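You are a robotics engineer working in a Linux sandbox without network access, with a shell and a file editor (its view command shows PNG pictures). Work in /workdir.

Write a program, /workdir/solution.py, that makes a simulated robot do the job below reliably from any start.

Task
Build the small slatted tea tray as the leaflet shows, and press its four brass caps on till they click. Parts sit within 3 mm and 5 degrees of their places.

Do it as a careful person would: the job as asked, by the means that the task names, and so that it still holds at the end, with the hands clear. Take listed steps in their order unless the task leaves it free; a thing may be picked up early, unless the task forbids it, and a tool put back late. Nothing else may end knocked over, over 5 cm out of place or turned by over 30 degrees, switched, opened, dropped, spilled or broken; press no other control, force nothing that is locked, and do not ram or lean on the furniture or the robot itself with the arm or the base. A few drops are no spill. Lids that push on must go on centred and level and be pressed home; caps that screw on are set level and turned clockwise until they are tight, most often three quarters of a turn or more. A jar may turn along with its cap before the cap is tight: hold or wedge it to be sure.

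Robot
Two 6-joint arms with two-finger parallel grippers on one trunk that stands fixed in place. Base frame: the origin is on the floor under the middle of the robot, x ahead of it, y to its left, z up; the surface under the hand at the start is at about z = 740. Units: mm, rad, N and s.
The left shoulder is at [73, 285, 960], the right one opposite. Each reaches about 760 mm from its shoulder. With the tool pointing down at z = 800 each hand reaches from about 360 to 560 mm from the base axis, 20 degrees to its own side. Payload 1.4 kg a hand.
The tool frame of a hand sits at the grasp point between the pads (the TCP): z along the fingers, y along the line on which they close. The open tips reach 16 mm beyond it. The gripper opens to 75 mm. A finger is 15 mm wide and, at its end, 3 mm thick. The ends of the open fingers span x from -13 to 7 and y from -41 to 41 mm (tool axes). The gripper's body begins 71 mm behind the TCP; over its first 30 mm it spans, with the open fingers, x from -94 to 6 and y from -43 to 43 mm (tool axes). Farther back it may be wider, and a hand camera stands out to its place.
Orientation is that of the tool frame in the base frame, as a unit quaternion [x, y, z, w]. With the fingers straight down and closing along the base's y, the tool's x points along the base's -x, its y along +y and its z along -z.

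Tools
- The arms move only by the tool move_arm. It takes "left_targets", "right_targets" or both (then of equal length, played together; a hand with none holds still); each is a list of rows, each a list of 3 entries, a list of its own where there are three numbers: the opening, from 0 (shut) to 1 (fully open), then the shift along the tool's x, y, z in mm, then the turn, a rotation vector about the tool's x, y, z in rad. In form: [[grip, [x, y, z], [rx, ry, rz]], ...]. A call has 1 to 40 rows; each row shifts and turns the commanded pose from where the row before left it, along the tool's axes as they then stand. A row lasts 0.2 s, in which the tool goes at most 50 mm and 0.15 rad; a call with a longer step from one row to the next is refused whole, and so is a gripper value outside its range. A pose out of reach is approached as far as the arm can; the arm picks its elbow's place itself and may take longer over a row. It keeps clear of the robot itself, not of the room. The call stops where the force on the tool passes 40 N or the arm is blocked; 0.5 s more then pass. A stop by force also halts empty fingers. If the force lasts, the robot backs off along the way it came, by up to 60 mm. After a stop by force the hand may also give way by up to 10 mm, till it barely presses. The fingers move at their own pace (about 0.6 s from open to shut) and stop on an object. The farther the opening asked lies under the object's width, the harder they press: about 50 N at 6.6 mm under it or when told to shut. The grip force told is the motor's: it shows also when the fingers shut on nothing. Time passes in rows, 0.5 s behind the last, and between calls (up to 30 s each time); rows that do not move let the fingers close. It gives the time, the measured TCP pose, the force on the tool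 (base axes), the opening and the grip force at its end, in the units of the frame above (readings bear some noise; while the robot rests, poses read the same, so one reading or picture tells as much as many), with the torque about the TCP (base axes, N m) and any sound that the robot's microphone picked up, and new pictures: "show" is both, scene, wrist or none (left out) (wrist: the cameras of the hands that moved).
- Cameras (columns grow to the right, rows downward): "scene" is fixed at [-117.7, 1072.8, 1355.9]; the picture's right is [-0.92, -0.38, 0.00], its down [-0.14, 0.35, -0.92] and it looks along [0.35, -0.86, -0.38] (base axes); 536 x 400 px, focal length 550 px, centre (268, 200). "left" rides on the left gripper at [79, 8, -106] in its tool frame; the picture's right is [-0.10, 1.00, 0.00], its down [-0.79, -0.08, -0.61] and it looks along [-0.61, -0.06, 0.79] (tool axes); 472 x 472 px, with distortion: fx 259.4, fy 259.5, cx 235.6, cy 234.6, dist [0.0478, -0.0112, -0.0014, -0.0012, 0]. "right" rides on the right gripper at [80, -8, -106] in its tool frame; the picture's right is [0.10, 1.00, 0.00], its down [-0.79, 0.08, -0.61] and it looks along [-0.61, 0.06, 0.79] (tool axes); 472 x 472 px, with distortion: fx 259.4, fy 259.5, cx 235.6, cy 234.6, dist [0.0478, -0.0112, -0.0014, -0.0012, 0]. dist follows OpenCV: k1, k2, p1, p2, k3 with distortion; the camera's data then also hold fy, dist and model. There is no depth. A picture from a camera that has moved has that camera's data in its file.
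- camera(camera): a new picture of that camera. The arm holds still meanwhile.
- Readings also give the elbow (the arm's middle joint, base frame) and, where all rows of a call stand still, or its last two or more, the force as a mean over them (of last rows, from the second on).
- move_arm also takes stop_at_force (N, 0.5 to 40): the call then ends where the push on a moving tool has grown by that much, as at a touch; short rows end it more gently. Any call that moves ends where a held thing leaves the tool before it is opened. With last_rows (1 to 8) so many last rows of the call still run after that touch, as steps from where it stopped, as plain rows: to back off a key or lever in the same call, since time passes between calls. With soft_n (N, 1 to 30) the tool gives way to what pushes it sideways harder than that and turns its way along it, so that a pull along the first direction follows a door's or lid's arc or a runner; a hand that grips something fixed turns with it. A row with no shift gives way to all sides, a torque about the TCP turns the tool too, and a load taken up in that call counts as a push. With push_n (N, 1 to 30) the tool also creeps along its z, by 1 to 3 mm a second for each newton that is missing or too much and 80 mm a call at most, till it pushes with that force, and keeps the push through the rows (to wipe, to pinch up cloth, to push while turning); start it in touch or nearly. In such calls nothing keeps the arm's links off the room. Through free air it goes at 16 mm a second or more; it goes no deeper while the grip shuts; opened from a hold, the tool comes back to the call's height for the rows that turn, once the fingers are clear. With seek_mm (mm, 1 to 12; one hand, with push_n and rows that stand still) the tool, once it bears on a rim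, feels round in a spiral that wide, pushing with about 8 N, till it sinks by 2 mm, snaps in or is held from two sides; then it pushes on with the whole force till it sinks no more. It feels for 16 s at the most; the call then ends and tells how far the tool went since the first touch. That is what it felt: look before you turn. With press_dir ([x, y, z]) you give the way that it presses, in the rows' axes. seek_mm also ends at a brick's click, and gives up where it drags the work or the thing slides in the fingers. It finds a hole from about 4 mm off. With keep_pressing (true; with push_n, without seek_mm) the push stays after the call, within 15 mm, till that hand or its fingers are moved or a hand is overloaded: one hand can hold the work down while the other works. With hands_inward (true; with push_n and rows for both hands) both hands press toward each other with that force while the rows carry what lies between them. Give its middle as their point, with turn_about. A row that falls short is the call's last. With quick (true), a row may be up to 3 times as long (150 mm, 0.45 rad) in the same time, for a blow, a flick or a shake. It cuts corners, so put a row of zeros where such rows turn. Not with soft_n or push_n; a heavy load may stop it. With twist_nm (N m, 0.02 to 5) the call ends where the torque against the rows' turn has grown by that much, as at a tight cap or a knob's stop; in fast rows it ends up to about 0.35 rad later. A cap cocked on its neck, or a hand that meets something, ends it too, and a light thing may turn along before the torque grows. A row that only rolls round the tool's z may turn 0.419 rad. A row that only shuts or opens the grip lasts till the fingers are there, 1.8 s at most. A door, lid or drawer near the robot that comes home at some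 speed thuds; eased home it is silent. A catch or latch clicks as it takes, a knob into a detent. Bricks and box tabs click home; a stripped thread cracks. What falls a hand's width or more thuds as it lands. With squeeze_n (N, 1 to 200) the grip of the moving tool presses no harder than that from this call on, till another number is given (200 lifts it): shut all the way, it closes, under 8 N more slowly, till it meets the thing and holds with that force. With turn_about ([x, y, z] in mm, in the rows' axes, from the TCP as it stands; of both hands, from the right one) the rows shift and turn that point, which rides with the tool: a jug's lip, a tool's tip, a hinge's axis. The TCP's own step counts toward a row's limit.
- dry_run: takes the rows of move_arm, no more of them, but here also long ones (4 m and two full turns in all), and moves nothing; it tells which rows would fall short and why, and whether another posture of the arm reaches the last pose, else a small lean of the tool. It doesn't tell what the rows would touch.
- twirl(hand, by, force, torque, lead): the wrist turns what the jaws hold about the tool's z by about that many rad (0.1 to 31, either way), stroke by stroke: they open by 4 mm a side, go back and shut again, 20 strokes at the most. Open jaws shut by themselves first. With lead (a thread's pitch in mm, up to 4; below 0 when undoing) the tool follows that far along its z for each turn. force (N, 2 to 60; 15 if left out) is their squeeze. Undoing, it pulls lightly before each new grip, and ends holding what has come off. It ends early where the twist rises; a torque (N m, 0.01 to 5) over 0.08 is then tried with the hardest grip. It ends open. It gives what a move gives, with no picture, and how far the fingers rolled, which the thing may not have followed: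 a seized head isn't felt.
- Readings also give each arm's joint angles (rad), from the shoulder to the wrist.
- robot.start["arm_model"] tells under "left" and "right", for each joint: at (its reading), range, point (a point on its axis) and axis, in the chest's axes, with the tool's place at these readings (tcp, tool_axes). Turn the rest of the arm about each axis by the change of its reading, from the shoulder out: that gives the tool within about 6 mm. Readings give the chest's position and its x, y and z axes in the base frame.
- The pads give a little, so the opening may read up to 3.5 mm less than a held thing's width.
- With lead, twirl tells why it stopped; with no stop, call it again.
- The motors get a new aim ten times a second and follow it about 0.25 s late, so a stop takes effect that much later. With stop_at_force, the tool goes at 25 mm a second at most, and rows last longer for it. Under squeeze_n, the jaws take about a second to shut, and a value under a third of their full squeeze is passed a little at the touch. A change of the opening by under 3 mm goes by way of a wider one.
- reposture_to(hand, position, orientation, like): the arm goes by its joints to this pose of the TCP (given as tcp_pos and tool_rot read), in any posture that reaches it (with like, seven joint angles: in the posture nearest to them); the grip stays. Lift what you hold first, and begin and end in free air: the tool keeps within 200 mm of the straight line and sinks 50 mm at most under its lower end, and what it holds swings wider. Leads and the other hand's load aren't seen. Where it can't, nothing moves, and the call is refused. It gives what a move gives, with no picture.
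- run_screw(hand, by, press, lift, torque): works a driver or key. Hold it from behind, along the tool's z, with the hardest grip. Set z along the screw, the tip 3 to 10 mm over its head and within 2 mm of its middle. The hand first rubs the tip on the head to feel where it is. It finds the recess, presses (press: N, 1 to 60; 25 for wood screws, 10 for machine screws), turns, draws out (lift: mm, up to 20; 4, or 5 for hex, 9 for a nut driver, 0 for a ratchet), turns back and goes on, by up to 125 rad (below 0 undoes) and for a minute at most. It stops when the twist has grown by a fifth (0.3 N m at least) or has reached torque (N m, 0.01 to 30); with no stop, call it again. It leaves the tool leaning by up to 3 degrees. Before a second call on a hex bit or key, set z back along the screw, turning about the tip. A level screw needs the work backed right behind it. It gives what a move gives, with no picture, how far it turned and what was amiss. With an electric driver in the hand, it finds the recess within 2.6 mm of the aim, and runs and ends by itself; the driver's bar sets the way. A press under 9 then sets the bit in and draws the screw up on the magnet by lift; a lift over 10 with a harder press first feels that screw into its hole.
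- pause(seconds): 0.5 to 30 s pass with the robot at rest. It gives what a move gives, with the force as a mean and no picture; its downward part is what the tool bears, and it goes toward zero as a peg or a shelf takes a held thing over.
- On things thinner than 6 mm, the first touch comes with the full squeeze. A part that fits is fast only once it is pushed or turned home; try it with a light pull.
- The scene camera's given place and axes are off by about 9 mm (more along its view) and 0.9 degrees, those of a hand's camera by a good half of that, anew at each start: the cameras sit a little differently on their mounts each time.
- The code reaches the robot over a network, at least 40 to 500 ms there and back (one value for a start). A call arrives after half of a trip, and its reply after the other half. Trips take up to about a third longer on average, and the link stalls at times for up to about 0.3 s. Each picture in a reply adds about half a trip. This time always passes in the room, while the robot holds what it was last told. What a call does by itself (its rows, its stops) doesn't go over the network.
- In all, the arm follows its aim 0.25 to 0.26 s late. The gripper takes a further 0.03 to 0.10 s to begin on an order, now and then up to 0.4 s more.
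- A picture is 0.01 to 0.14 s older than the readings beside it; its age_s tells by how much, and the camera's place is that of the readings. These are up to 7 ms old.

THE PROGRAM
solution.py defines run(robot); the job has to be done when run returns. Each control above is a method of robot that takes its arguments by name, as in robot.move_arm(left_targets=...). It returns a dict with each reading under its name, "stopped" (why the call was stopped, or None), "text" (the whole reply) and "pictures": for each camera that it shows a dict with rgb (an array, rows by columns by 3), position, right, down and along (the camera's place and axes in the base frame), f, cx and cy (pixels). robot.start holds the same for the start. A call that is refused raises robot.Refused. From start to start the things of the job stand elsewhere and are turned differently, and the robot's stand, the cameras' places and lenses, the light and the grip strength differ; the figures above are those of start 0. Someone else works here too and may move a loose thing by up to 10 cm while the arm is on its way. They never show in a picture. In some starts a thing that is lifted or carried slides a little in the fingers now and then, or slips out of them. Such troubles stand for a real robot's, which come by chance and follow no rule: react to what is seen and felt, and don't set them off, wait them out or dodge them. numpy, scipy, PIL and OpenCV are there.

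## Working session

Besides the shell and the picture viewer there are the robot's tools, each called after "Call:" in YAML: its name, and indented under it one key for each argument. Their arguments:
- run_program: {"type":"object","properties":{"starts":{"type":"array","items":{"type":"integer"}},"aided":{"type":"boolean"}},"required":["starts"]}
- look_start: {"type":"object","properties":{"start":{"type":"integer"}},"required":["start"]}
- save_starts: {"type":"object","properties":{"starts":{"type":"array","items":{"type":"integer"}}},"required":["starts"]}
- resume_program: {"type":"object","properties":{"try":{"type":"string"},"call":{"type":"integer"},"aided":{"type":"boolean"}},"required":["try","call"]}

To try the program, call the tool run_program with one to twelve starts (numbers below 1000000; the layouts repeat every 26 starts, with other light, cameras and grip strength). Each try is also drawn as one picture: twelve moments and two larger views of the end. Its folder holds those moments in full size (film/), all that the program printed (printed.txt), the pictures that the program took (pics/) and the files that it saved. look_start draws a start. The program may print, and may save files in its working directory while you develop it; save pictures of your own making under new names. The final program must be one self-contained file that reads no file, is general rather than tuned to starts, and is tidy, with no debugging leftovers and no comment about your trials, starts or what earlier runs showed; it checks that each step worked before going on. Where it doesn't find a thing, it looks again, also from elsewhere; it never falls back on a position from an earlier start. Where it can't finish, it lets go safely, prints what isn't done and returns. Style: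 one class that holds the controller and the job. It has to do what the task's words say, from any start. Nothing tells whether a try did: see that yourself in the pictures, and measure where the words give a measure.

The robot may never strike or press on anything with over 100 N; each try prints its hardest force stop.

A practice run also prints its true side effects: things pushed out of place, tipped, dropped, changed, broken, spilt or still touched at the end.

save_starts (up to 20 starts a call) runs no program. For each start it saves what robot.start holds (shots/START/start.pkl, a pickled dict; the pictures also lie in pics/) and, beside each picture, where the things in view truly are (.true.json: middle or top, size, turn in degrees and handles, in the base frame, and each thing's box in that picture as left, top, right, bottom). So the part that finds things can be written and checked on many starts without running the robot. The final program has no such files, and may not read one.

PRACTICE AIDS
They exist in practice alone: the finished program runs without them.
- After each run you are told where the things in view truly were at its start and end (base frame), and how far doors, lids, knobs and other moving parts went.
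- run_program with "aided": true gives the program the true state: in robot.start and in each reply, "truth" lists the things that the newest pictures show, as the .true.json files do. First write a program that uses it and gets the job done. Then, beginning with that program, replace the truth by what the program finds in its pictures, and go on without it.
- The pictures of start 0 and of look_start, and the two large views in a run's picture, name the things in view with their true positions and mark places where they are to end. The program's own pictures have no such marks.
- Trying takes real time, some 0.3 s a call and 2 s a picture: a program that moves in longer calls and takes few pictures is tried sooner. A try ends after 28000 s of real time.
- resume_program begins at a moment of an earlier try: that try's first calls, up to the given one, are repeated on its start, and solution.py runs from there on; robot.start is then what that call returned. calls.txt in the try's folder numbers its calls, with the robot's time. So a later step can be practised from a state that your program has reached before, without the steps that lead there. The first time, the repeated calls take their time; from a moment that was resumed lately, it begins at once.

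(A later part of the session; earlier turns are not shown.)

```bash
cd /workdir && sed -n 1,420p src/e_job.py
```

```text
# ---------------------------------------------------------------- the job

FRICTION = np.array([5.5, 17.0, 8.0, 6.0, 9.0, 7.0]) / 1000
STIFFNESS = np.array([80.0, 80.0, 80.0, 10.0, 10.0, 10.0]) * 1000
RUN_UP = np.array([22.0, 0.0, 22.0, -20.0, -30.0, 28.0]) / 1000
PARKED = (40, 230, 0)
SURVEY = [PARKED, (0, 200, 0), (-45, 230, 0), (-42, 400, 10), (-3, 380, 8), (32, 400, 10), (20, 540, 25),
          (-8, 540, 25), (-35, 540, 25)]
MAP_LOW, MAP_HIGH = (60, -720), (900, 720)
REGRIP = 3.5  # the cost of putting a part down and taking it anew
SETBACKS = 30
PUSHED = doubt_of((3, 3, 0.5), (0.1, 0.1, 1.5))  # how the frame may shift on the table
SETTLED = doubt_of((0.5, 0.2, 0.5), (0.2, 1, 0.2))  # how a part may shift in the fingers: as a rule, and when it slides
SLID = doubt_of((3, 0.3, 3), (0.5, 3, 0.5))


class TrayBuilder:
    """Drives the two arms and builds the tray. A step that fails raises RuntimeError and is tried anew."""

    def __init__(self, robot):
        self.robot = robot
        self.random = np.random.default_rng(0)
        self.hands = [self.make_hand(number, name) for number, name in enumerate(('left', 'right'))]
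        self.seats = make_seats()
        self.parts, self.misses = [], []
        self.frame = self.ground = self.heights = self.lane = self.reply = None
        self.clicked, self.troubles = False, 0

    # ------------------------------------------------------------ moving

    def make_hand(self, number, name):
        start, side = self.robot.start, 1 - 2 * number
        hand = Record(number=number, name=name, side=side, root=np.add(start['chest position'], (60, 300 * side, 0)),
                      errors=np.zeros(UNKNOWNS), trim=np.array([0, -0.006, 0, 0, 0, 0]), drift=np.zeros(6),
                      grip=1.0, held=None, parked=False, landings=0)
        self.read(hand, start)
        hand.aim, hand.goal = hand.reading, hand.joints
        picture = start['pictures'][name]
        axes = np.array([picture['right'], picture['down'], picture['along']]).T
        hand.given_mount = inverse(hand.reading) @ pose(picture['position'], axes)
        return hand

    def read(self, hand, reply):
        self.reply = reply
        for line in reply['text'].splitlines():
            if line.startswith('heard'):
                self.clicked = (self.clicked or 'snap' in line or 'click' in line) and 'pop' not in line
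        hand.reading = pose(reply[hand.name + '_tcp_pos'], quaternion_matrix(reply[hand.name + '_tool_rot']))
        hand.joints, hand.width = solve(hand.root, hand.reading), reply[hand.name + '_gripper_width']
        hand.tool = tool_pose(hand, hand.joints)

    def play(self, hand, path, look=False):
        """Moves along rows of joint angles, leading each joint by its friction; gives a view at the end if asked."""
        rows = []
        for joints in path:
            hand.drift = np.clip(hand.drift + (joints - hand.goal) / 0.002, -1, 1)
            hand.goal = joints
            start = hand.aim
            led = np.clip(joints + hand.trim + FRICTION * hand.drift, JOINT_LOW, JOINT_HIGH)
            whole = to_step(inverse(start) @ forward(hand.root, led))
            count = int(max(np.linalg.norm(whole[:3]) / 49, np.linalg.norm(whole[3:]) / 0.147)) + 1
            for number in range(count):
                step = to_step(inverse(hand.aim) @ start @ from_step(whole * (number + 1) / count))
                step = np.r_[step[:3].round(1), step[3:].round(3)]  # the robot rounds too, and would drift off
                hand.aim = hand.aim @ from_step(step)
                rows.append([hand.grip, step[:3].tolist(), step[3:].tolist()])
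        while rows:
            batch, rows = rows[:40], rows[40:]
            show = 'wrist' if look and not rows else 'none'
            self.read(hand, self.robot.move_arm(**{hand.name + '_targets': batch}, show=show))
            if self.reply['stopped']:
                reason = self.reply['stopped']
                self.regain(hand)
                raise RuntimeError(f'the {hand.name} arm stopped: {reason}')
        return self.view(hand) if look else None

    def regain(self, hand):
        """After a stop the commanded pose is unknown: draw back a little, then command a pose outright."""
        up = hand.reading[2, :3] * 20
        self.read(hand, self.robot.move_arm(**{hand.name + '_targets': [[hand.grip, up.tolist(), [0, 0, 0]]] * 2}))
        self.robot.reposture_to(hand=hand.name, position=self.reply[hand.name + '_tcp_pos'],
                                orientation=self.reply[hand.name + '_tool_rot'], like=self.reply[hand.name + '_joint angles'])
        hand.aim, hand.goal = hand.reading, hand.joints

    def view(self, hand):
        picture = self.reply['pictures'][hand.name]
        lens = Record(fx=picture['f'], fy=picture['fy'], cx=picture['cx'], cy=picture['cy'],
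                      dist=np.array(picture['dist'], float))
        view = Record(hand=hand, lens=lens, rgb=picture['rgb'], layers={}, joints=hand.joints, width=hand.width)
        self.orient(view)
        return view

    @staticmethod
    def orient(view):
        """Brings a view up to date with what is known of its hand's errors."""
        view.camera = camera_pose(view.hand, view.joints)
        view.free = gripper_mask(view.lens, view.rgb.shape[:2], mount_pose(view.hand), view.width, 3)

    def set_opening(self, hand, opening):
        hand.grip = float(np.clip(opening / FULL_OPENING, 0, 1))
        self.play(hand, [hand.goal])

    @staticmethod
    def lifted(hand, joints, height):
        return reachable(joints_for(hand, raised(tool_pose(hand, joints), height)))

    def headroom(self, hand, joints):
        """How far the hand and its load are above everything on the table."""
        tool = tool_pose(hand, joints)
        if self.heights is None:
            return tool[2, 3] - TABLE - 105
        points = np.vstack(hand_points(hand.grip * FULL_OPENING))
        if hand.held:
            points = np.vstack([points, apply(hand.hold, outline_of(hand.held.kind))])
        return clearance(self.heights, self.heights.broad, tool, points)

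    def route(self, hand, end):
        """Corners of a way to some joint angles that passes over everything, if need be with the arm drawn in."""
        def drawn_in(joints):
            return reachable(joints + max(1.35 - joints[2], 0) * np.array([0, -0.62, 1, -0.38, 0, 0]))

        start, best = hand.goal, None
        for stops in ([start, end], [start, drawn_in(start), drawn_in(end), end]):
            way = np.vstack([np.linspace(a, b, int(np.abs(b - a).max() / 0.05) + 2) for a, b in zip(stops, stops[1:])])
            needs = np.array([max(28 - self.headroom(hand, joints), 0) for joints in way])
            needs = np.array([needs[max(index - 2, 0):index + 3].max() for index in range(len(needs))])
            if best is None or needs[1:-1].sum() + 300 < best[1][1:-1].sum():
                best = way, needs
        return [start] + [self.lifted(hand, joints, need) if need else joints for joints, need in zip(*best)] + [end]

    def travel(self, hand, joints, look=False):
        """Goes a long way, and ends with every joint coming from its usual side."""
        for other in self.hands:
            if other is not hand and not other.parked and hand.parked:
                self.park(other)
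        hand.parked, hand.landings = False, 0
        before = reachable(joints - RUN_UP - (0, 0.04, 0, -0.04, 0, 0))
        return self.play(hand, paced(self.route(hand, before)) + [(before + joints) / 2, joints, joints], look)

    def lookout(self, hand, bearing, distance, lean):
        bearing = np.radians(bearing) * hand.side
        position = np.r_[hand.root[:2] + distance * np.array([np.cos(bearing), np.sin(bearing)]), TABLE + 210]
        return reachable(solve(hand.root, pose(position, tool_attitude(bearing, np.radians(lean)))))

    def park(self, hand):
        hand.parked = False
        self.travel(hand, self.lookout(hand, *PARKED))
        hand.parked = True

    def column(self, hand, tool, start, end, stride=8.0):
        """Rows straight up or down between two heights above a pose."""
        heights = np.linspace(start, end, int(abs(end - start) / stride) + 2)[1:]
        return [reachable(joints_for(hand, raised(tool, height))) for height in heights]

    def land(self, hand, tool, tolerance=0.7, rise=20.0, look=False, tries=4):
        """Comes down to a pose in free air, again and again till the readings agree with it; the joints are sticky."""
        top = reachable(joints_for(hand, raised(tool, rise)))
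        for attempt in range(tries):
            before = reachable(top - RUN_UP)
            corners = [hand.goal, self.lifted(hand, hand.goal, max(tool[2, 3] + rise - hand.tool[2, 3], 0)), before]
            self.play(hand, paced(corners) + [top] + self.column(hand, tool, rise, 0))
            miss = to_step(inverse(hand.tool) @ tool_pose(hand, hand.goal))
            across = np.linalg.norm((hand.tool[:3, :3] @ miss[:3]) * (1, 1, 0.5)) + 40 * np.linalg.norm(miss[3:])
            if across < tolerance + 0.1 * attempt:
                break
            hand.landings += 1
            hand.trim = np.clip(hand.trim + max(0.8 / hand.landings, 0.3) * (hand.goal - hand.joints), -0.035, 0.035)
        return self.play(hand, [hand.goal], True) if look else None

    def rise(self, hand, height, look=False):
        return self.play(hand, self.column(hand, tool_pose(hand, hand.goal), 0, height, 12.0), look)

    # ------------------------------------------------------------ getting to know the robot and the table

    def calibrate(self):
        """Finds the frame, and learns the errors of both arms and cameras from views of the fingers and of it."""
        for hand in sorted(self.hands, key=lambda hand: abs(hand.tool[1, 3])):
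            self.park(hand)
        sightings, views = [], []
        for hand in self.hands:
            views += self.survey(hand)
            sightings += self.sight_fingers(hand)
        middle, spread = np.r_[np.zeros(2 * UNKNOWNS), TABLE], np.r_[HAND_SPREAD, HAND_SPREAD, 1.5]
        values, _ = self.adopt(sightings, middle, middle, spread)
        for view in views:
            self.orient(view)
        start = self.spot_frame(views, ['red'], 1)[0]
        middle, values, spread = np.r_[middle, start], np.r_[values, start], np.r_[spread, 25, 25, 0.1]
        values, doubt = self.adopt(sightings, values, middle, spread)
        for hand in self.hands[::-1]:
            for joints in self.viewpoints(hand, np.r_[values[-3:-1], TABLE + 33], 190, 8):
                view = self.travel(hand, joints, look=True)
                sighting = Record(hand=hand, stay=0, joints=view.joints)
                index = unknowns_of(sighting)
                guess = expected_place(sighting, values[index])
                _, matrix = slopes(lambda own: to_step(inverse(guess) @ expected_place(sighting, own)), values[index])
                near = matrix @ doubt[np.ix_(index, index)] @ matrix.T + 2 * carried(MODEL_DOUBT, inverse(guess))
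                found = fit(view, SHAPES['frame'], guess, (near, 2 * near))
                if found.support > 0.75:
                    sighting.place = found.place
                    sighting.knowledge = weigh(found.knowledge, carried(MODEL_DOUBT, inverse(found.place)))
                    sightings.append(sighting)
                    values, doubt = self.adopt(sightings, values, middle, spread)
                views.append(view)
            if sum(sighting.hand is hand and sighting.misfit < 60 for sighting in sightings) < 6:
                raise RuntimeError(f'the {hand.name} camera has not seen the frame well enough')
        self.frame = make_thing('frame', flat_pose(*values[-3:-1], values[-4], values[-1]))
        for view in views:
            self.orient(view)
        return views

    def adopt(self, sightings, values, middle, spread):
        values, doubt = adjust(sightings, values, middle, spread)
        for hand in self.hands:
            hand.errors = values[hand.number * UNKNOWNS:][:UNKNOWNS]
            hand.tool = tool_pose(hand, hand.joints)
        return values, doubt

    def survey(self, hand):
        hand.grip = 0.0
        return [self.travel(hand, self.lookout(hand, *station), look=True) for station in SURVEY]

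    def sight_fingers(self, hand):
        sightings = []
        self.travel(hand, self.lookout(hand, -3, 400, 8))
        for opening in (34.0, FULL_OPENING):
            self.set_opening(hand, opening)
            view = self.play(hand, [hand.goal], look=True)
            view.free[3:int(0.68 * len(view.free)), 3:-3] = True
            near = carried(np.diag(HAND_SPREAD[6:12] ** 2), hand.given_mount)
            found = fit(view, finger_shape(view.width), inverse(hand.given_mount), (near, 2 * near))
            sightings.append(Record(hand=hand, stay=None, place=found.place,
                                    knowledge=weigh(found.knowledge, doubt_of(0.4, 0.3))))
        hand.grip = 0.0
        return sightings

    @staticmethod
    def spot_frame(views, colours, count):
        ground = table_map(views, TABLE + 30, (160, -400), (800, 400))
        layer = np.max([ground.layers[colour] for colour in colours], 0)
        patches = find_patches(ground, layer, *SIZES['frame'][:2], 30, count)
        if not patches:
            raise RuntimeError('the frame is not in sight')
        return patches

    def look_round(self):
        """Surveys the table anew, and finds the frame again."""
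        views = [view for hand in sorted(self.hands, key=lambda hand: hand.parked) for view in self.survey(hand)]
        last, found = heading(self.frame.place), []
        colours = ['red', 'tan', 'black'] if self.seats[0].filled else ['red']
        for x, y, yaw in [(*self.frame.place[:2, 3], last)] + self.spot_frame(views, colours, 3):
            frame = make_thing('frame', flat_pose(x, y, TABLE, last + (yaw - last + ROUND) % np.pi - ROUND))
            frame.shape, frame.moves = self.frame.shape, self.frame.moves
            self.examine(views, frame, [])
            found.append(frame)
        frame = max(found, key=lambda frame: frame.score)
        if frame.score < 0.7:
            raise RuntimeError('the frame is not in sight')
        self.frame = frame
        return views

    def viewpoints(self, hand, centre, distance, count):
        """Postures, as unlike as may be, from which the hand's camera looks at a point from about some distance."""
        bearing, choice = np.arctan2(*(centre - hand.root)[1::-1]), []
        for number in range(12000):
            attitude = tool_attitude(*self.random.uniform((bearing - 1.7, -0.3, -0.45), (bearing + 1.7, 0.55, 0.45)))
            ray = attitude @ (-0.28, 0, 0.96)
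            eye = centre - ray * distance * self.random.uniform(1, 1.5 + number / 3000)
            tool = pose(eye - attitude @ hand.given_mount[:3, 3], attitude)
            joints = joints_for(hand, tool)
            if joint_room(joints) > 0.1 and self.headroom(hand, joints) > 22:
                choice.append(np.r_[joints, ray])
            if len(choice) == 150:
                break
        if not choice:
            return []
        choice = np.array(choice)
        chosen = [choice[np.argmax(choice[:, 5])]]
        while len(chosen) < count:
            apart = np.linalg.norm((choice[:, None] - chosen) * (2, 1, 1, 1, 1, 0.6, 2, 2, 2), axis=2).min(1)
            chosen.append(choice[np.argmax(apart)])
        return sorted(np.array(chosen)[:, :6], key=lambda joints: joints[5])

    def close_views(self, centre, distance, count):
        """Looks at a point from several sides with the hand that is best placed for it."""
        hand = min(self.hands, key=lambda hand: np.linalg.norm(centre - hand.root) + 80 * hand.parked)
        hand.grip = 0.0
        for joints in self.viewpoints(hand, centre, distance, count):
            yield self.travel(hand, joints, look=True)

    def take_stock(self, views):
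        """Finds the loose parts that are still needed, and maps the table."""
        for view in views:
            view.free = view.free & ~silhouette(view, self.frame)
        ground = table_map(views, TABLE + 10, MAP_LOW, MAP_HIGH)
        self.parts = []
        ground.table = table_top(ground)
        free = ground.table & ~covered(ground, self.frame.place, *SIZES['frame'][:2])
        self.gather(ground, views, ['pan'], free)
        lay_of_land(ground, self.things())
        self.gather(ground, views, ['slat', 'rail', 'bearer', 'cap'], free & ~ground.other)
        ground.blocked = blocked_cells(ground, self.things())
        self.ground = ground
        self.update_heights()

    def gather(self, ground, views, kinds, region):
        """Adds the best sightings of some kinds to the parts; of two that lie in the same place the better stays."""
        wanted = {kind: len(self.open_seats(kind)) for kind in kinds}
        found = [make_thing(kind, flat_pose(x, y, TABLE + 4, yaw)) for kind in kinds if wanted[kind]
                 for x, y, yaw in find_patches(ground, ground.layers[SHAPES[kind].colour] * region, *SIZES[kind][:2],
                                               14 if kind == 'pan' else 10, wanted[kind] + (1 if kind == 'pan' else 4))]
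        for part in found:
            self.examine(views, part, [self.frame])
            if part.kind in ('slat', 'rail'):
                part.score += 0.15 * (ends_shown(ground, part) - 0.5)
            part.score -= 0.1 * sum(miss.kind == part.kind and overlap(part, miss) for miss in self.misses)
        for part in sorted(found, key=lambda part: -part.score):
            if part.score > 0.45 and wanted[part.kind] and not any(overlap(part, other) for other in self.things()):
                wanted[part.kind] -= 1
                self.parts.append(part)

    def examine(self, views, thing, others):
        """Fits a thing in the two views that show its place best, and scores it."""
        for view in best_views(views, thing.kind, thing.place)[:2]:
            doubt = thing.doubt + 3 * carried(MODEL_DOUBT, inverse(thing.place) @ view.camera)
            thing.score += self.observe(view, thing, (doubt, 2 * doubt), others, 0.55).merit / 2

    def identify(self, part):
        """Tells from close by which way up a part lies."""
        kind, others = plain_kind(part.kind), self.things(part)
        middle = apply(part.place, Z * SIZES[part.kind][2] / 2)
        views = list(self.close_views(middle, 85 + SIZES[kind][0] / 2, 4))
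        options = []
        for lie, yaw in LIES[kind]:
            option = make_thing(lie, flat_pose(*middle - Z * SIZES[lie][2] / 2, heading(part.place) + yaw))
            for view in views:
                doubt = option.doubt + doubt_of(1.5, 0.4)
                found = self.observe(view, option, (doubt, 2 * doubt), others, 0.6)
                option.score += evidence(view, lie, found.place)
            options.append(option)
        best = max(options, key=lambda option: option.score)
        part.kind, part.shape, part.place, part.sure = best.kind, best.shape, best.place, True
        self.update_heights()

    @staticmethod
    def observe(view, thing, doubts, others, needed, margin=0.0):
        """Fits a thing in a view, where other things may hide it; it is put where it is seen if the fit is good."""
        guess = inverse(view.camera) @ thing.place
        blockers = [(inverse(thing.place) @ other.place, other.shape.boxes + [[-margin], [margin]]) for other in others]
        found = fit(view, thing.shape, guess, doubts, blockers)
        view.layers = {}
        found.good = found.merit > needed
        if found.good:
            thing.place, thing.doubt = view.camera @ found.place, found.doubt
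        return found

    def observe_loose(self, view, thing, doubt):
        if not self.observe(view, thing, (doubt, 2 * doubt), self.things(thing), 0.62).good:
            self.misses.append(thing)
            raise RuntimeError(f'the {thing.kind} is not where it was')

    def observe_frame(self, view, doubt, *others):
        """Finds the frame anew, and tells how much of its outline is in sight."""
        found = self.observe(view, self.frame, (doubt, doubt + PUSHED, doubt + 8 * PUSHED), others, 0.72, 1.0)
        if not found.good and found.seen > 15:
            raise RuntimeError('the frame is not where it was')
        return found.seen

    def observe_held(self, view, doubt=SETTLED):
        """Measures how the part sits in the fingers, and tells whether that is well; the doubt is in the tool's axes."""
        hand, part = view.hand, view.hand.held
        if hand.width < hand.held_width / 2:
            raise RuntimeError(f'the {part.kind} has left the fingers')
        part.place = hand.tool @ hand.hold
        shares, needed = ((0, 0.3), 0.45) if plain_kind(part.kind) == 'cap' else ((0, 1, 5), 0.6)
        found = self.observe(view, part, [carried(doubt + share * SLID, inverse(hand.hold)) for share in shares], [], needed)
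        hand.hold = inverse(hand.tool) @ part.place
        tips = apply(inverse(hand.hold), hand_points(hand.width)[0])[:, 2].min()
        return found.good and -0.5 < tips < SIZES[part.kind][2] - 3 and abs(hand.hold[1, 2]) < 0.1

    def things(self, *left_out):
        return [thing for thing in [self.frame] + self.parts
                if not any(thing is other for other in left_out + tuple(hand.held for hand in self.hands))]

    def open_seats(self, kind):
        return [seat for seat in self.seats if seat.kind == plain_kind(kind) and not seat.filled]

    def update_heights(self):
        self.heights = relief(self.ground, self.things())

    # ------------------------------------------------------------ planning

    @staticmethod
    def pose_costs(hand, tools, openings, heights, seat=False):
        """What it costs the hand to be at some poses and to come down to them; openings go with the first axis."""
        joints = joints_for(hand, tools)
        room = np.minimum(joint_room(joints), joint_room(joints_for(hand, raised(tools, 30))))
        costs = np.where(room > 0.07, 2 * ramp(room, 0.3, 0.07) ** 2, np.inf)
        costs += (4 if seat else 1) * ramp(joints[..., 2], 1.05, 0.45) ** 2
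        for opening in np.unique(openings):
            chosen = np.isfinite(costs) & (openings == opening).reshape(-1, *[1] * (costs.ndim - 1))
            ends, rest = hand_points(opening)
            gap = clearance(heights, heights.broad, tools[chosen], rest)
            costs[chosen] += np.where(gap > 0, 2 * ramp(gap, 10, 0) ** 2, np.inf)
            if not seat:
                costs[chosen] += 8 * ramp(clearance(heights, heights.fine, tools[chosen], ends), -3, -12)
        return costs

    def seat_pose_costs(self, hand, frame, tools, openings, heights):
        """At a seat the camera should also be over the frame, so as to see much of it."""
        aside = np.linalg.norm((tools[..., :3, 3] + 50 * tools[..., :3, 0] - frame[:3, 3])[..., :2], axis=-1)
        return self.pose_costs(hand, tools, openings, heights, True) + 3 * ramp(aside, 115, 170)

    def take_costs(self, hand, thing, heights):
        """For each grip on a thing: its least cost, and the tool's pose in the thing's axes then."""
        grips = GRIPS[thing.kind]
        costs = self.pose_costs(hand, levelled(thing.place) @ grips.tools, grips.widths + 14, heights)
        costs += (grips.sides[:, None] / 0.2) ** 2 + self.random.uniform(0, min(self.troubles, 3), costs.shape)
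```

```bash
cd /workdir && sed -n 420,820p src/e_job.py
```

```text
        costs += (grips.sides[:, None] / 0.2) ** 2 + self.random.uniform(0, min(self.troubles, 3), costs.shape)
        costs, tools = costs.reshape(len(costs), -1), grips.tools.reshape(len(costs), -1, 4, 4)
        return costs.min(1), tools[np.arange(len(tools)), costs.argmin(1)]

    def spot_costs(self, hand, kind, spots):
        """For each grip and spot, what it costs to put a part down there, or to take it up."""
        grips = GRIPS[kind]
        tools = spots[None, :, None] @ grips.tools[:, None, 0, ::len(grips.turns) // 8 or 1]
        return self.pose_costs(hand, tools, grips.widths + 14, self.heights).min(2)

    def give_costs(self, hand, kind, seat, frame, heights):
        """For each grip, what it costs to set a part into its seat, or to turn one that lies the wrong way."""
        grips = GRIPS[kind]
        if kind in TURNED:
            return grips.turning
        tools = frame @ seat.place @ grips.tools[:, 0]
        return grips.prices + self.seat_pose_costs(hand, frame, tools, grips.widths + 4, heights).min(1)

    def spots(self, kind):
        """Free places to put a part down, and the cost of going on with it from each."""
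        taken = self.ground.blocked | (self.lane.cells if self.lane else False)
        for thing in self.things():
            taken = taken | covered(self.ground, thing.place, *np.add(SIZES[thing.kind][:2], SIZES[thing.kind][2] - 10))
        spots = level_spots(self.ground, taken, kind, np.random.default_rng(self.troubles))
        seat, frame = self.open_seats(kind)[0], self.lane.goal if self.lane else self.frame.place
        costs = [self.spot_costs(hand, kind, spots) + np.minimum(self.give_costs(hand, kind, seat, frame, self.heights), 40)[:, None]
                 for hand in self.hands]
        return spots, np.minimum(np.min(costs, (0, 1)), 60)

    def plan(self, parts, seat=None):
        """The best way to take one of some parts: for its seat if one is given, or else to put it in a better place."""
        direct, staged = [], []
        for part in parts:
            heights = relief(self.ground, self.things(part))
            for hand in self.hands:
                take, tools = self.take_costs(hand, part, heights)
                staged.append(Record(part=part, hand=hand, tools=tools, costs=take + 2 * part.moves, direct=False))
                if seat:
                    give = self.give_costs(hand, part.kind, seat, self.frame.place, heights)
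                    direct.append(Record(part=part, hand=hand, tools=tools, costs=take + give, direct=True))
        if all(plan.costs.min() > REGRIP for plan in direct):
            for kind in {part.kind for part in parts}:
                spots, onward = self.spots(kind)
                for hand in self.hands:
                    put = (self.spot_costs(hand, kind, spots) + onward).min(1, initial=np.inf)
                    direct += [Record(**{**vars(plan), 'costs': plan.costs + put + GRIPS[kind].prices / 2 + REGRIP})
                               for plan in staged if plan.hand is hand and plan.part.kind == kind]
        plan = min(direct, key=lambda plan: plan.costs.min())
        if plan.costs.min() == np.inf:
            raise RuntimeError(f'no hand can take a {parts[0].kind} to its seat')
        plan.tool, plan.width = plan.tools[plan.costs.argmin()], GRIPS[plan.part.kind].widths[plan.costs.argmin()]
        return plan

    def site_cost(self, frame, in_way=()):
        """How awkward the open seats, and the parts that are not in its way, would be with the frame at some place."""
        heights = relief(self.ground, [Record(shape=self.frame.shape, place=frame)])
        total = 0.0
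        for part in self.parts:
            if not any(part is other for other in in_way):
                total += min(self.take_costs(self.hands[int(part.place[1, 3] < 0)], part, heights)[0].min(), 40)
        for seat in self.seats:
            if not seat.filled:
                lying = [part.place[1, 3] for part in self.parts if plain_kind(part.kind) == seat.kind]
                costs = [self.give_costs(hand, seat.kind, seat, frame, heights).min() * (2 if seat.kind == 'bearer' else 1)
                         + REGRIP * (hand.side * np.mean(lying or 0) < 0) for hand in self.hands]
                total += min(*costs, 40)
        return total

    def plan_drag(self):
        """The best way to drag the frame to a better place, with the parts that are in its way; None if it may stay."""
        here, grips, ground = levelled(self.frame.place), GRIPS['frame'], self.ground
        heights, (length, width, _) = relief(ground, []), SIZES['frame']
        best, least = None, self.site_cost(here) - 8 - 8 * self.frame.moves
        for way, gap in sliding_ways(ground, here, np.random.default_rng(self.troubles)):
            goal = way[-1]
            cost = np.hypot(*(goal - here)[:2, 3]) / 60 + 3 * abs(heading(inverse(here) @ goal)) + 4 * ramp(gap, 10, 0)
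            lane = np.any([covered(ground, place, length + 30, width + 30) for place in way[1:]], 0)
            in_way = [part for part in self.parts if (lane & covered(ground, part.place, *SIZES[part.kind][:2])).any()]
            cost += REGRIP * len(in_way)
            cost += self.site_cost(goal, in_way) if cost < least else 0
            for hand in self.hands if cost < least else ():
                tools = grips.tools[:, 0, 0]
                costs = (self.pose_costs(hand, way[::3] @ tools[:, None], grips.widths + 14, heights).max(1) + grips.prices
                         + self.pose_costs(hand, here @ tools, grips.widths + 14, self.heights)) / 2
                if cost + costs.min() < least:
                    least, index = cost + costs.min(), costs.argmin()
                    best = Record(part=self.frame, hand=hand, tool=tools[index], width=grips.widths[index], goal=goal,
                                  cells=lane, in_way=in_way)
        return best

    # ------------------------------------------------------------ taking and putting down

    def grasp(self, plan):
        """Looks at a thing twice on the way down to it, and closes the fingers on it."""
        hand, part = plan.hand, plan.part
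        hand.grip = opening_for(plan.width) / FULL_OPENING
        view = self.travel(hand, reachable(joints_for(hand, raised(levelled(part.place) @ plan.tool, 65))), look=True)
        self.observe_loose(view, part, loose_doubt(part.kind))
        view = self.land(hand, raised(grasping_pose(part.place, plan.tool), 22), 2.0, look=True)
        self.observe_loose(view, part, part.doubt + doubt_of(1.0, 0.4))
        tool = grasping_pose(part.place, plan.tool)
        self.land(hand, raised(tool, 20), 1.2, rise=12)
        self.play(hand, self.column(hand, tool, 20, 0))
        self.set_opening(hand, 0)
        hold = inverse(hand.tool) @ part.place
        slack = abs(plan.tool[2, 1]) * SIZES[part.kind][2]
        if not -4.5 < hand.width - plan.width < 2.5 + slack:
            width = hand.width
            self.set_opening(hand, max(width + 6, opening_for(plan.width)))
            raise RuntimeError(f'the fingers closed to {width} mm on the {part.kind}')
        hand.held, hand.held_width, hand.origin = part, hand.width, part.place
        hand.hold = hold if part is self.frame or hand.width > plan.width + 1.5 else squared(hold, part.kind)
        self.update_heights()

    def pick(self, plan):
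        """Takes a part up; tells whether it sits in the fingers as it should."""
        hand = plan.hand
        self.grasp(plan)
        view = self.rise(hand, 50, look=True)
        return self.observe_held(view, doubt_of((2, 0.4, 2), (0.6 + 10 * abs(plan.tool[2, 1]), 3, 0.5)))

    def let_go(self, hand, room=12):
        self.set_opening(hand, hand.width + room)
        hand.held = None
        self.update_heights()

    def put_down(self, hand):
        """Lays the held part on the best free spot. A narrow one may be let go a little aslant; it rights itself."""
        part = hand.held
        spots, onward = self.spots(part.kind)
        spots, onward = np.r_[spots, [hand.origin]], np.r_[onward, 70]
        narrow = np.ptp(apply(hand.hold, corners_of(part.kind))[:, 0]) < 32
        slants = np.array([0, 0.2, -0.2, 0.35, -0.35] if narrow else [0])
        middle = apply(hand.hold, Z * SIZES[part.kind][2] / 2)
        turns = GRIPS[part.kind].turns
        tools = spots[:, None, None] @ turns[:, None] @ [inverse(turned_about(middle, Y * slant) @ hand.hold) for slant in slants]
        costs = self.pose_costs(hand, tools[None], np.array([hand.width + 12]), self.heights)[0] + (slants / 0.15) ** 2
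        costs += (onward + np.linalg.norm(spots[:, :3, 3] - hand.tool[:3, 3], axis=1) / 300)[:, None, None]
        if not np.isfinite(costs).any():
            raise RuntimeError(f'there is no spot for the {part.kind}')
        spot, turn, slant = np.unravel_index(costs.argmin(), costs.shape)
        place, tool = spots[spot] @ turns[turn], tools[spot, turn, slant]
        view = self.travel(hand, reachable(joints_for(hand, raised(tool, 40))), look=True)
        self.observe_held(view)
        tool = place @ inverse(turned_about(middle, Y * slants[slant]) @ hand.hold)
        self.land(hand, raised(tool, 12), 2.5, tries=2)
        self.play(hand, self.column(hand, tool, 12, -1.5, 4.0))
        part.place, part.moves = place, part.moves + 1
        self.let_go(hand)
        self.observe_loose(self.rise(hand, 50, look=True), part, loose_doubt(part.kind))

    def drag(self, plan):
        hand = plan.hand
        self.frame.moves += 1
        self.grasp(plan)
        way = between(levelled(self.frame.place), plan.goal, 30)
        grip = inverse(way[0]) @ raised(tool_pose(hand, hand.goal), -1)
        self.play(hand, [reachable(joints_for(hand, place @ grip)) for place in way])
        hand.drift[:] = 0
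        self.play(hand, [hand.joints])
        self.frame.place = levelled(hand.tool @ hand.hold)
        self.frame.place[2, 3] = way[0][2, 3]
        self.let_go(hand)
        self.observe_frame(self.rise(hand, 70, look=True), doubt_of((5, 5, 2), (0.4, 0.4, 2.5)))
        self.update_heights()

    def empty_hands(self):
        """After a setback: lays down what is still held, where it is if nothing better can be done, and draws clear."""
        for hand in self.hands:
            if hand.held and hand.width < hand.held_width / 2:
                hand.held = None
            if hand.held and hand.held is not self.frame:
                try:
                    self.rise(hand, 40)
                    self.put_down(hand)
                except RuntimeError as trouble:
                    print('While putting down:', trouble)
            if hand.held:
                gap = clearance(self.heights, self.heights.fine, hand.tool @ hand.hold, outline_of(hand.held.kind))
                self.play(hand, self.column(hand, hand.tool, 0, -max(gap, 0), 5.0))
                self.let_go(hand)
            if not hand.parked:
                self.rise(hand, 60)

    # ------------------------------------------------------------ building

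    @staticmethod
    def loaded(hand, tool, loads):
        """The joint angles to ask for so that the soft arm, held at a pose, exerts forces at points of the tool."""
        joints = joints_for(hand, tool)
        torques = sum(slopes(lambda angles: apply(tool_pose(hand, angles), point), joints)[1].T @ force
                      for point, force in loads)
        return joints + torques / STIFFNESS

    def mouth_for(self, hand, seat):
        """Where in the frame the held part goes into its seat, turned the way that suits the arm; None if none does."""
        places = seat.place @ GRIPS[seat.kind].turns
        costs = self.seat_pose_costs(hand, self.frame.place, (self.frame.place @ places @ inverse(hand.hold))[None],
                                     np.array([hand.width + 4]), self.heights)[0]
        return raised(places[costs.argmin()], seat.entry) if costs.min() < np.inf else None

    def insert(self, hand, seat, mouth):
        """Sets the held part into its seat; tells whether that was done, or whether it has slid and must be taken anew."""
        part = hand.held
        self.frame.place = levelled(self.frame.place)

        def over(height):
            return raised(self.frame.place @ mouth @ inverse(hand.hold), height)

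        aside = over(0)[:3, 1] * 65 * (part.kind == 'pan')  # the pan would hide the frame from the camera
        for offset in sorted((aside, -aside), key=lambda offset: offset @ (over(0)[:3, 3] - hand.root)):
            view = self.travel(hand, reachable(joints_for(hand, pose(offset) @ over(45))), look=True)
            if not self.observe_held(view):
                return False
            if self.observe_frame(view, doubt_of((3, 3, 2), (0.4, 0.4, 1.0)), part) > 20:
                break
        self.play(hand, paced([hand.goal, reachable(joints_for(hand, over(35)))]))
        for attempt, aim in enumerate(AIMS):
            view = self.land(hand, over(16 if part.kind == 'cap' else 8), 1.5, look=True, tries=1)
            if not self.observe_held(view):
                return False
            self.observe_frame(view, self.frame.doubt + (doubt_of((2, 2, 0.5), (0.1, 0.1, 1)) if attempt
                                                         else doubt_of(1.0, 0.3)), part)
            self.clicked = False
            shift, depth = self.enter(hand, self.frame.place @ mouth, aim, attempt)
            tool = self.frame.place @ mouth @ pose((*shift, -seat.entry)) @ inverse(hand.hold)
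            if part.kind == 'cap':
                home = self.press(hand, tool, attempt)
            elif depth > ENTERED[part.kind]:
                self.play(hand, self.column(hand, tool, seat.entry - depth, -1, 3.0))
                depth = self.sunk(hand, self.frame.place @ mouth)[1]
                home = depth > seat.entry - 5
            else:
                home = False
            if home:
                self.release(hand, seat)
                return True
            self.play(hand, self.column(hand, tool, seat.entry - depth, seat.entry + 12, 12.0))
        raise RuntimeError(f'the {part.kind} does not go in')

    def enter(self, hand, mouth, aim, attempt):
        """One try at feeling the held part into the mouth of its seat."""
        kind = hand.held.kind
        stages = np.array(ENTRIES[kind], float)
        if not stages[:, 3:5].any():
            stages[:, :2] += aim
        half = np.array(SIZES[kind]) * (0.5, 0.5, 0)

        def row(stage, a, b):
            toe, heel = half * (a, b, 1), half * (-a, b, 1)
            tilt = rotation(Y * np.radians(stage[4]) * a) @ rotation(-X * np.radians(stage[3]) * b)
            place = mouth @ pose(toe + stage[:3] * (a, b, 1) - tilt @ toe, tilt)
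            return self.loaded(hand, place @ inverse(hand.hold),
                               [(apply(hand.hold, toe), mouth[:3, :3] @ (stage[5:8] * (a, b, 1))),
                                (apply(hand.hold, heel), mouth[:3, :3] @ (0, stage[8] * b, stage[9]))])

        rooms = [min(joint_room(np.array([row(stage, *signs) for stage in stages])).min(), 0.1) for signs in SIGNS]
        choice = [signs for signs, room in zip(SIGNS, rooms) if room > max(rooms) - 0.03]
        signs = choice[attempt % len(choice)] if stages[:, 3:5].any() else SIGNS[0]
        start = tool_pose(hand, row(stages[0] * (np.arange(10) < 5), *signs))
        drop = 3 - stages[0, 2]
        self.land(hand, raised(start, drop), 1.0, tries=3)
        self.play(hand, self.column(hand, start, drop, 0, 4.0)
                  + [row(stage, *signs) for pair in zip(stages, stages[1:]) for stage in np.linspace(*pair, 4)[1:]])
        return self.sunk(hand, mouth)

    @staticmethod
    def sunk(hand, mouth):
        """How far the held part is off the middle of a seat's mouth, and how deep its highest bottom corner is in it."""
        reached = inverse(mouth) @ hand.tool @ hand.hold
        return reached[:2, 3], -apply(reached, corners_of(hand.held.kind)[:4])[:, 2].max()

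    def press(self, hand, tool, attempt):
        """Presses a cap harder and harder, but only till it clicks; much more would pop it off."""
        def rows(start, end):
            return [self.loaded(hand, raised(tool, 2), [(apply(hand.hold, Z * 4), -Z * force)])
                    for force in np.linspace(start, end, 6)[1:]]

        last = 2
        for force in (9, 14, 19)[:2 + (attempt > 1)]:
            self.play(hand, rows(last, force))
            last = force
            if self.clicked:
                break
        self.play(hand, rows(last, 1.5))
        return self.clicked

    def release(self, hand, seat):
        """Lets go of a part in its seat, and sees that it has stayed there."""
        part = hand.held
        part.place = self.frame.place @ seat.place
        self.let_go(hand, SIZES['slat'][1] + 4 - hand.width if part.kind == 'slat' else 10)
        view = self.rise(hand, 50, look=True)
        self.observe_frame(view, self.frame.doubt + doubt_of((2, 2, 1.5), (0.4, 0.4, 1)), part)
        if not self.shows(view, seat) and self.unconfirmed([seat]):
            raise RuntimeError(f'the {part.kind} is not seen in its seat')
        self.parts = [other for other in self.parts if other is not part]
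        self.mark(seat, True)

    def mark(self, seat, filled):
        seat.filled, self.troubles = filled, 0
        self.frame.shape = tray_shape(self.seats)
        self.update_heights()

    def shows(self, view, seat):
        """Whether a view, in which the frame has been found, shows a part lying in this seat."""
        part = make_thing(seat.kind, self.frame.place @ seat.place)
        if seat.kind == 'cap':
            return dome_shown(view, part.place) > 0.45
        rest = Record(place=self.frame.place, shape=tray_shape([other for other in self.seats if other is not seat]))
        found = self.observe(view, part, [doubt_of((0.6, 0.6, 0.8), (0.7, 0.4, 0.4))], [rest], 0.75)
        strayed = apply(inverse(self.frame.place @ seat.place) @ part.place, corners_of(seat.kind)) - corners_of(seat.kind)
        return found.good and np.linalg.norm(strayed, axis=1).max() < 3.5

    def unconfirmed(self, seats):
        """Looks at some seats from several sides; gives those in which no part is seen."""
        left = list(seats)
        for seat in seats:
            middle = apply(self.frame.place, seat.place[:3, 3] * (0.6, 0.6, 1))
            for view in self.close_views(middle, 150, 4) if any(seat is other for other in left) else ():
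                self.frame.place = levelled(self.frame.place)
                if self.observe(view, self.frame, [doubt_of((4, 4, 2), (0.4, 0.4, 1.5))] * 2, [], 0.7).good:
                    left = [other for other in left if not self.shows(view, other)]
                if not any(seat is other for other in left):
                    break
        return left

    def fetch(self, parts, seat=None):
        """Brings one of some parts a step on: into the seat, the right way up, or to a better place."""
        plan = self.plan(parts, seat)
        hand, part = plan.hand, plan.part
        if plain_kind(part.kind) == 'cap' and not part.sure:
            return self.identify(part)
        if self.pick(plan) and plan.direct:
            if part.kind in TURNED:
                part.kind, quarter_turn = TURNED[part.kind]
                part.shape, part.sure, hand.hold = SHAPES[part.kind], False, hand.hold @ quarter_turn
            elif (mouth := self.mouth_for(hand, seat)) is not None and self.insert(hand, seat, mouth):
                return
        self.put_down(hand)
        if part.moves > 4:
            raise RuntimeError(f'the {part.kind} has been put down too often')

    def bring_frame_near(self):
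        while len(self.open_seats('slat')) == 6 and (lane := self.plan_drag()):
            self.lane = lane
            if lane.in_way:
                self.fetch(lane.in_way)
            else:
                self.drag(lane)
        self.lane = None

    def fill_seats(self):
        for seat in self.seats:
            while not seat.filled:
                parts = [part for part in self.parts if plain_kind(part.kind) == seat.kind]
                if not parts:
                    raise RuntimeError(f'no {seat.kind} is in sight')
                self.fetch(parts, seat)

    def inspect(self):
        for seat in self.unconfirmed([seat for seat in self.seats if seat.kind == 'cap']):
            self.mark(seat, False)
        if self.open_seats('cap'):
            raise RuntimeError('a cap has come off')

    def build(self):
        for _ in range(SETBACKS):
            try:
                self.empty_hands()
                self.take_stock(self.look_round() if self.frame else self.calibrate())
                self.bring_frame_near()
                self.fill_seats()
                self.inspect()
                break
            except (RuntimeError, self.robot.Refused) as trouble:
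                print('Setback:', trouble)
                if self.lane:
                    self.frame.moves += 1
                self.lane, self.troubles = None, self.troubles + 1
                if self.troubles > 7:
                    break
        self.finish()

    def finish(self):
        try:
            self.empty_hands()
            for hand in self.hands:
                if not hand.parked:
                    self.park(hand)
        except (RuntimeError, self.robot.Refused) as trouble:
            print('While drawing back:', trouble)
        missing = [seat.kind for seat in self.seats if not seat.filled]
        print('Not done. Still to be set in: ' + ', '.join(missing) if missing else 'The tray is built.')


def run(robot):
    TrayBuilder(robot).build()
```

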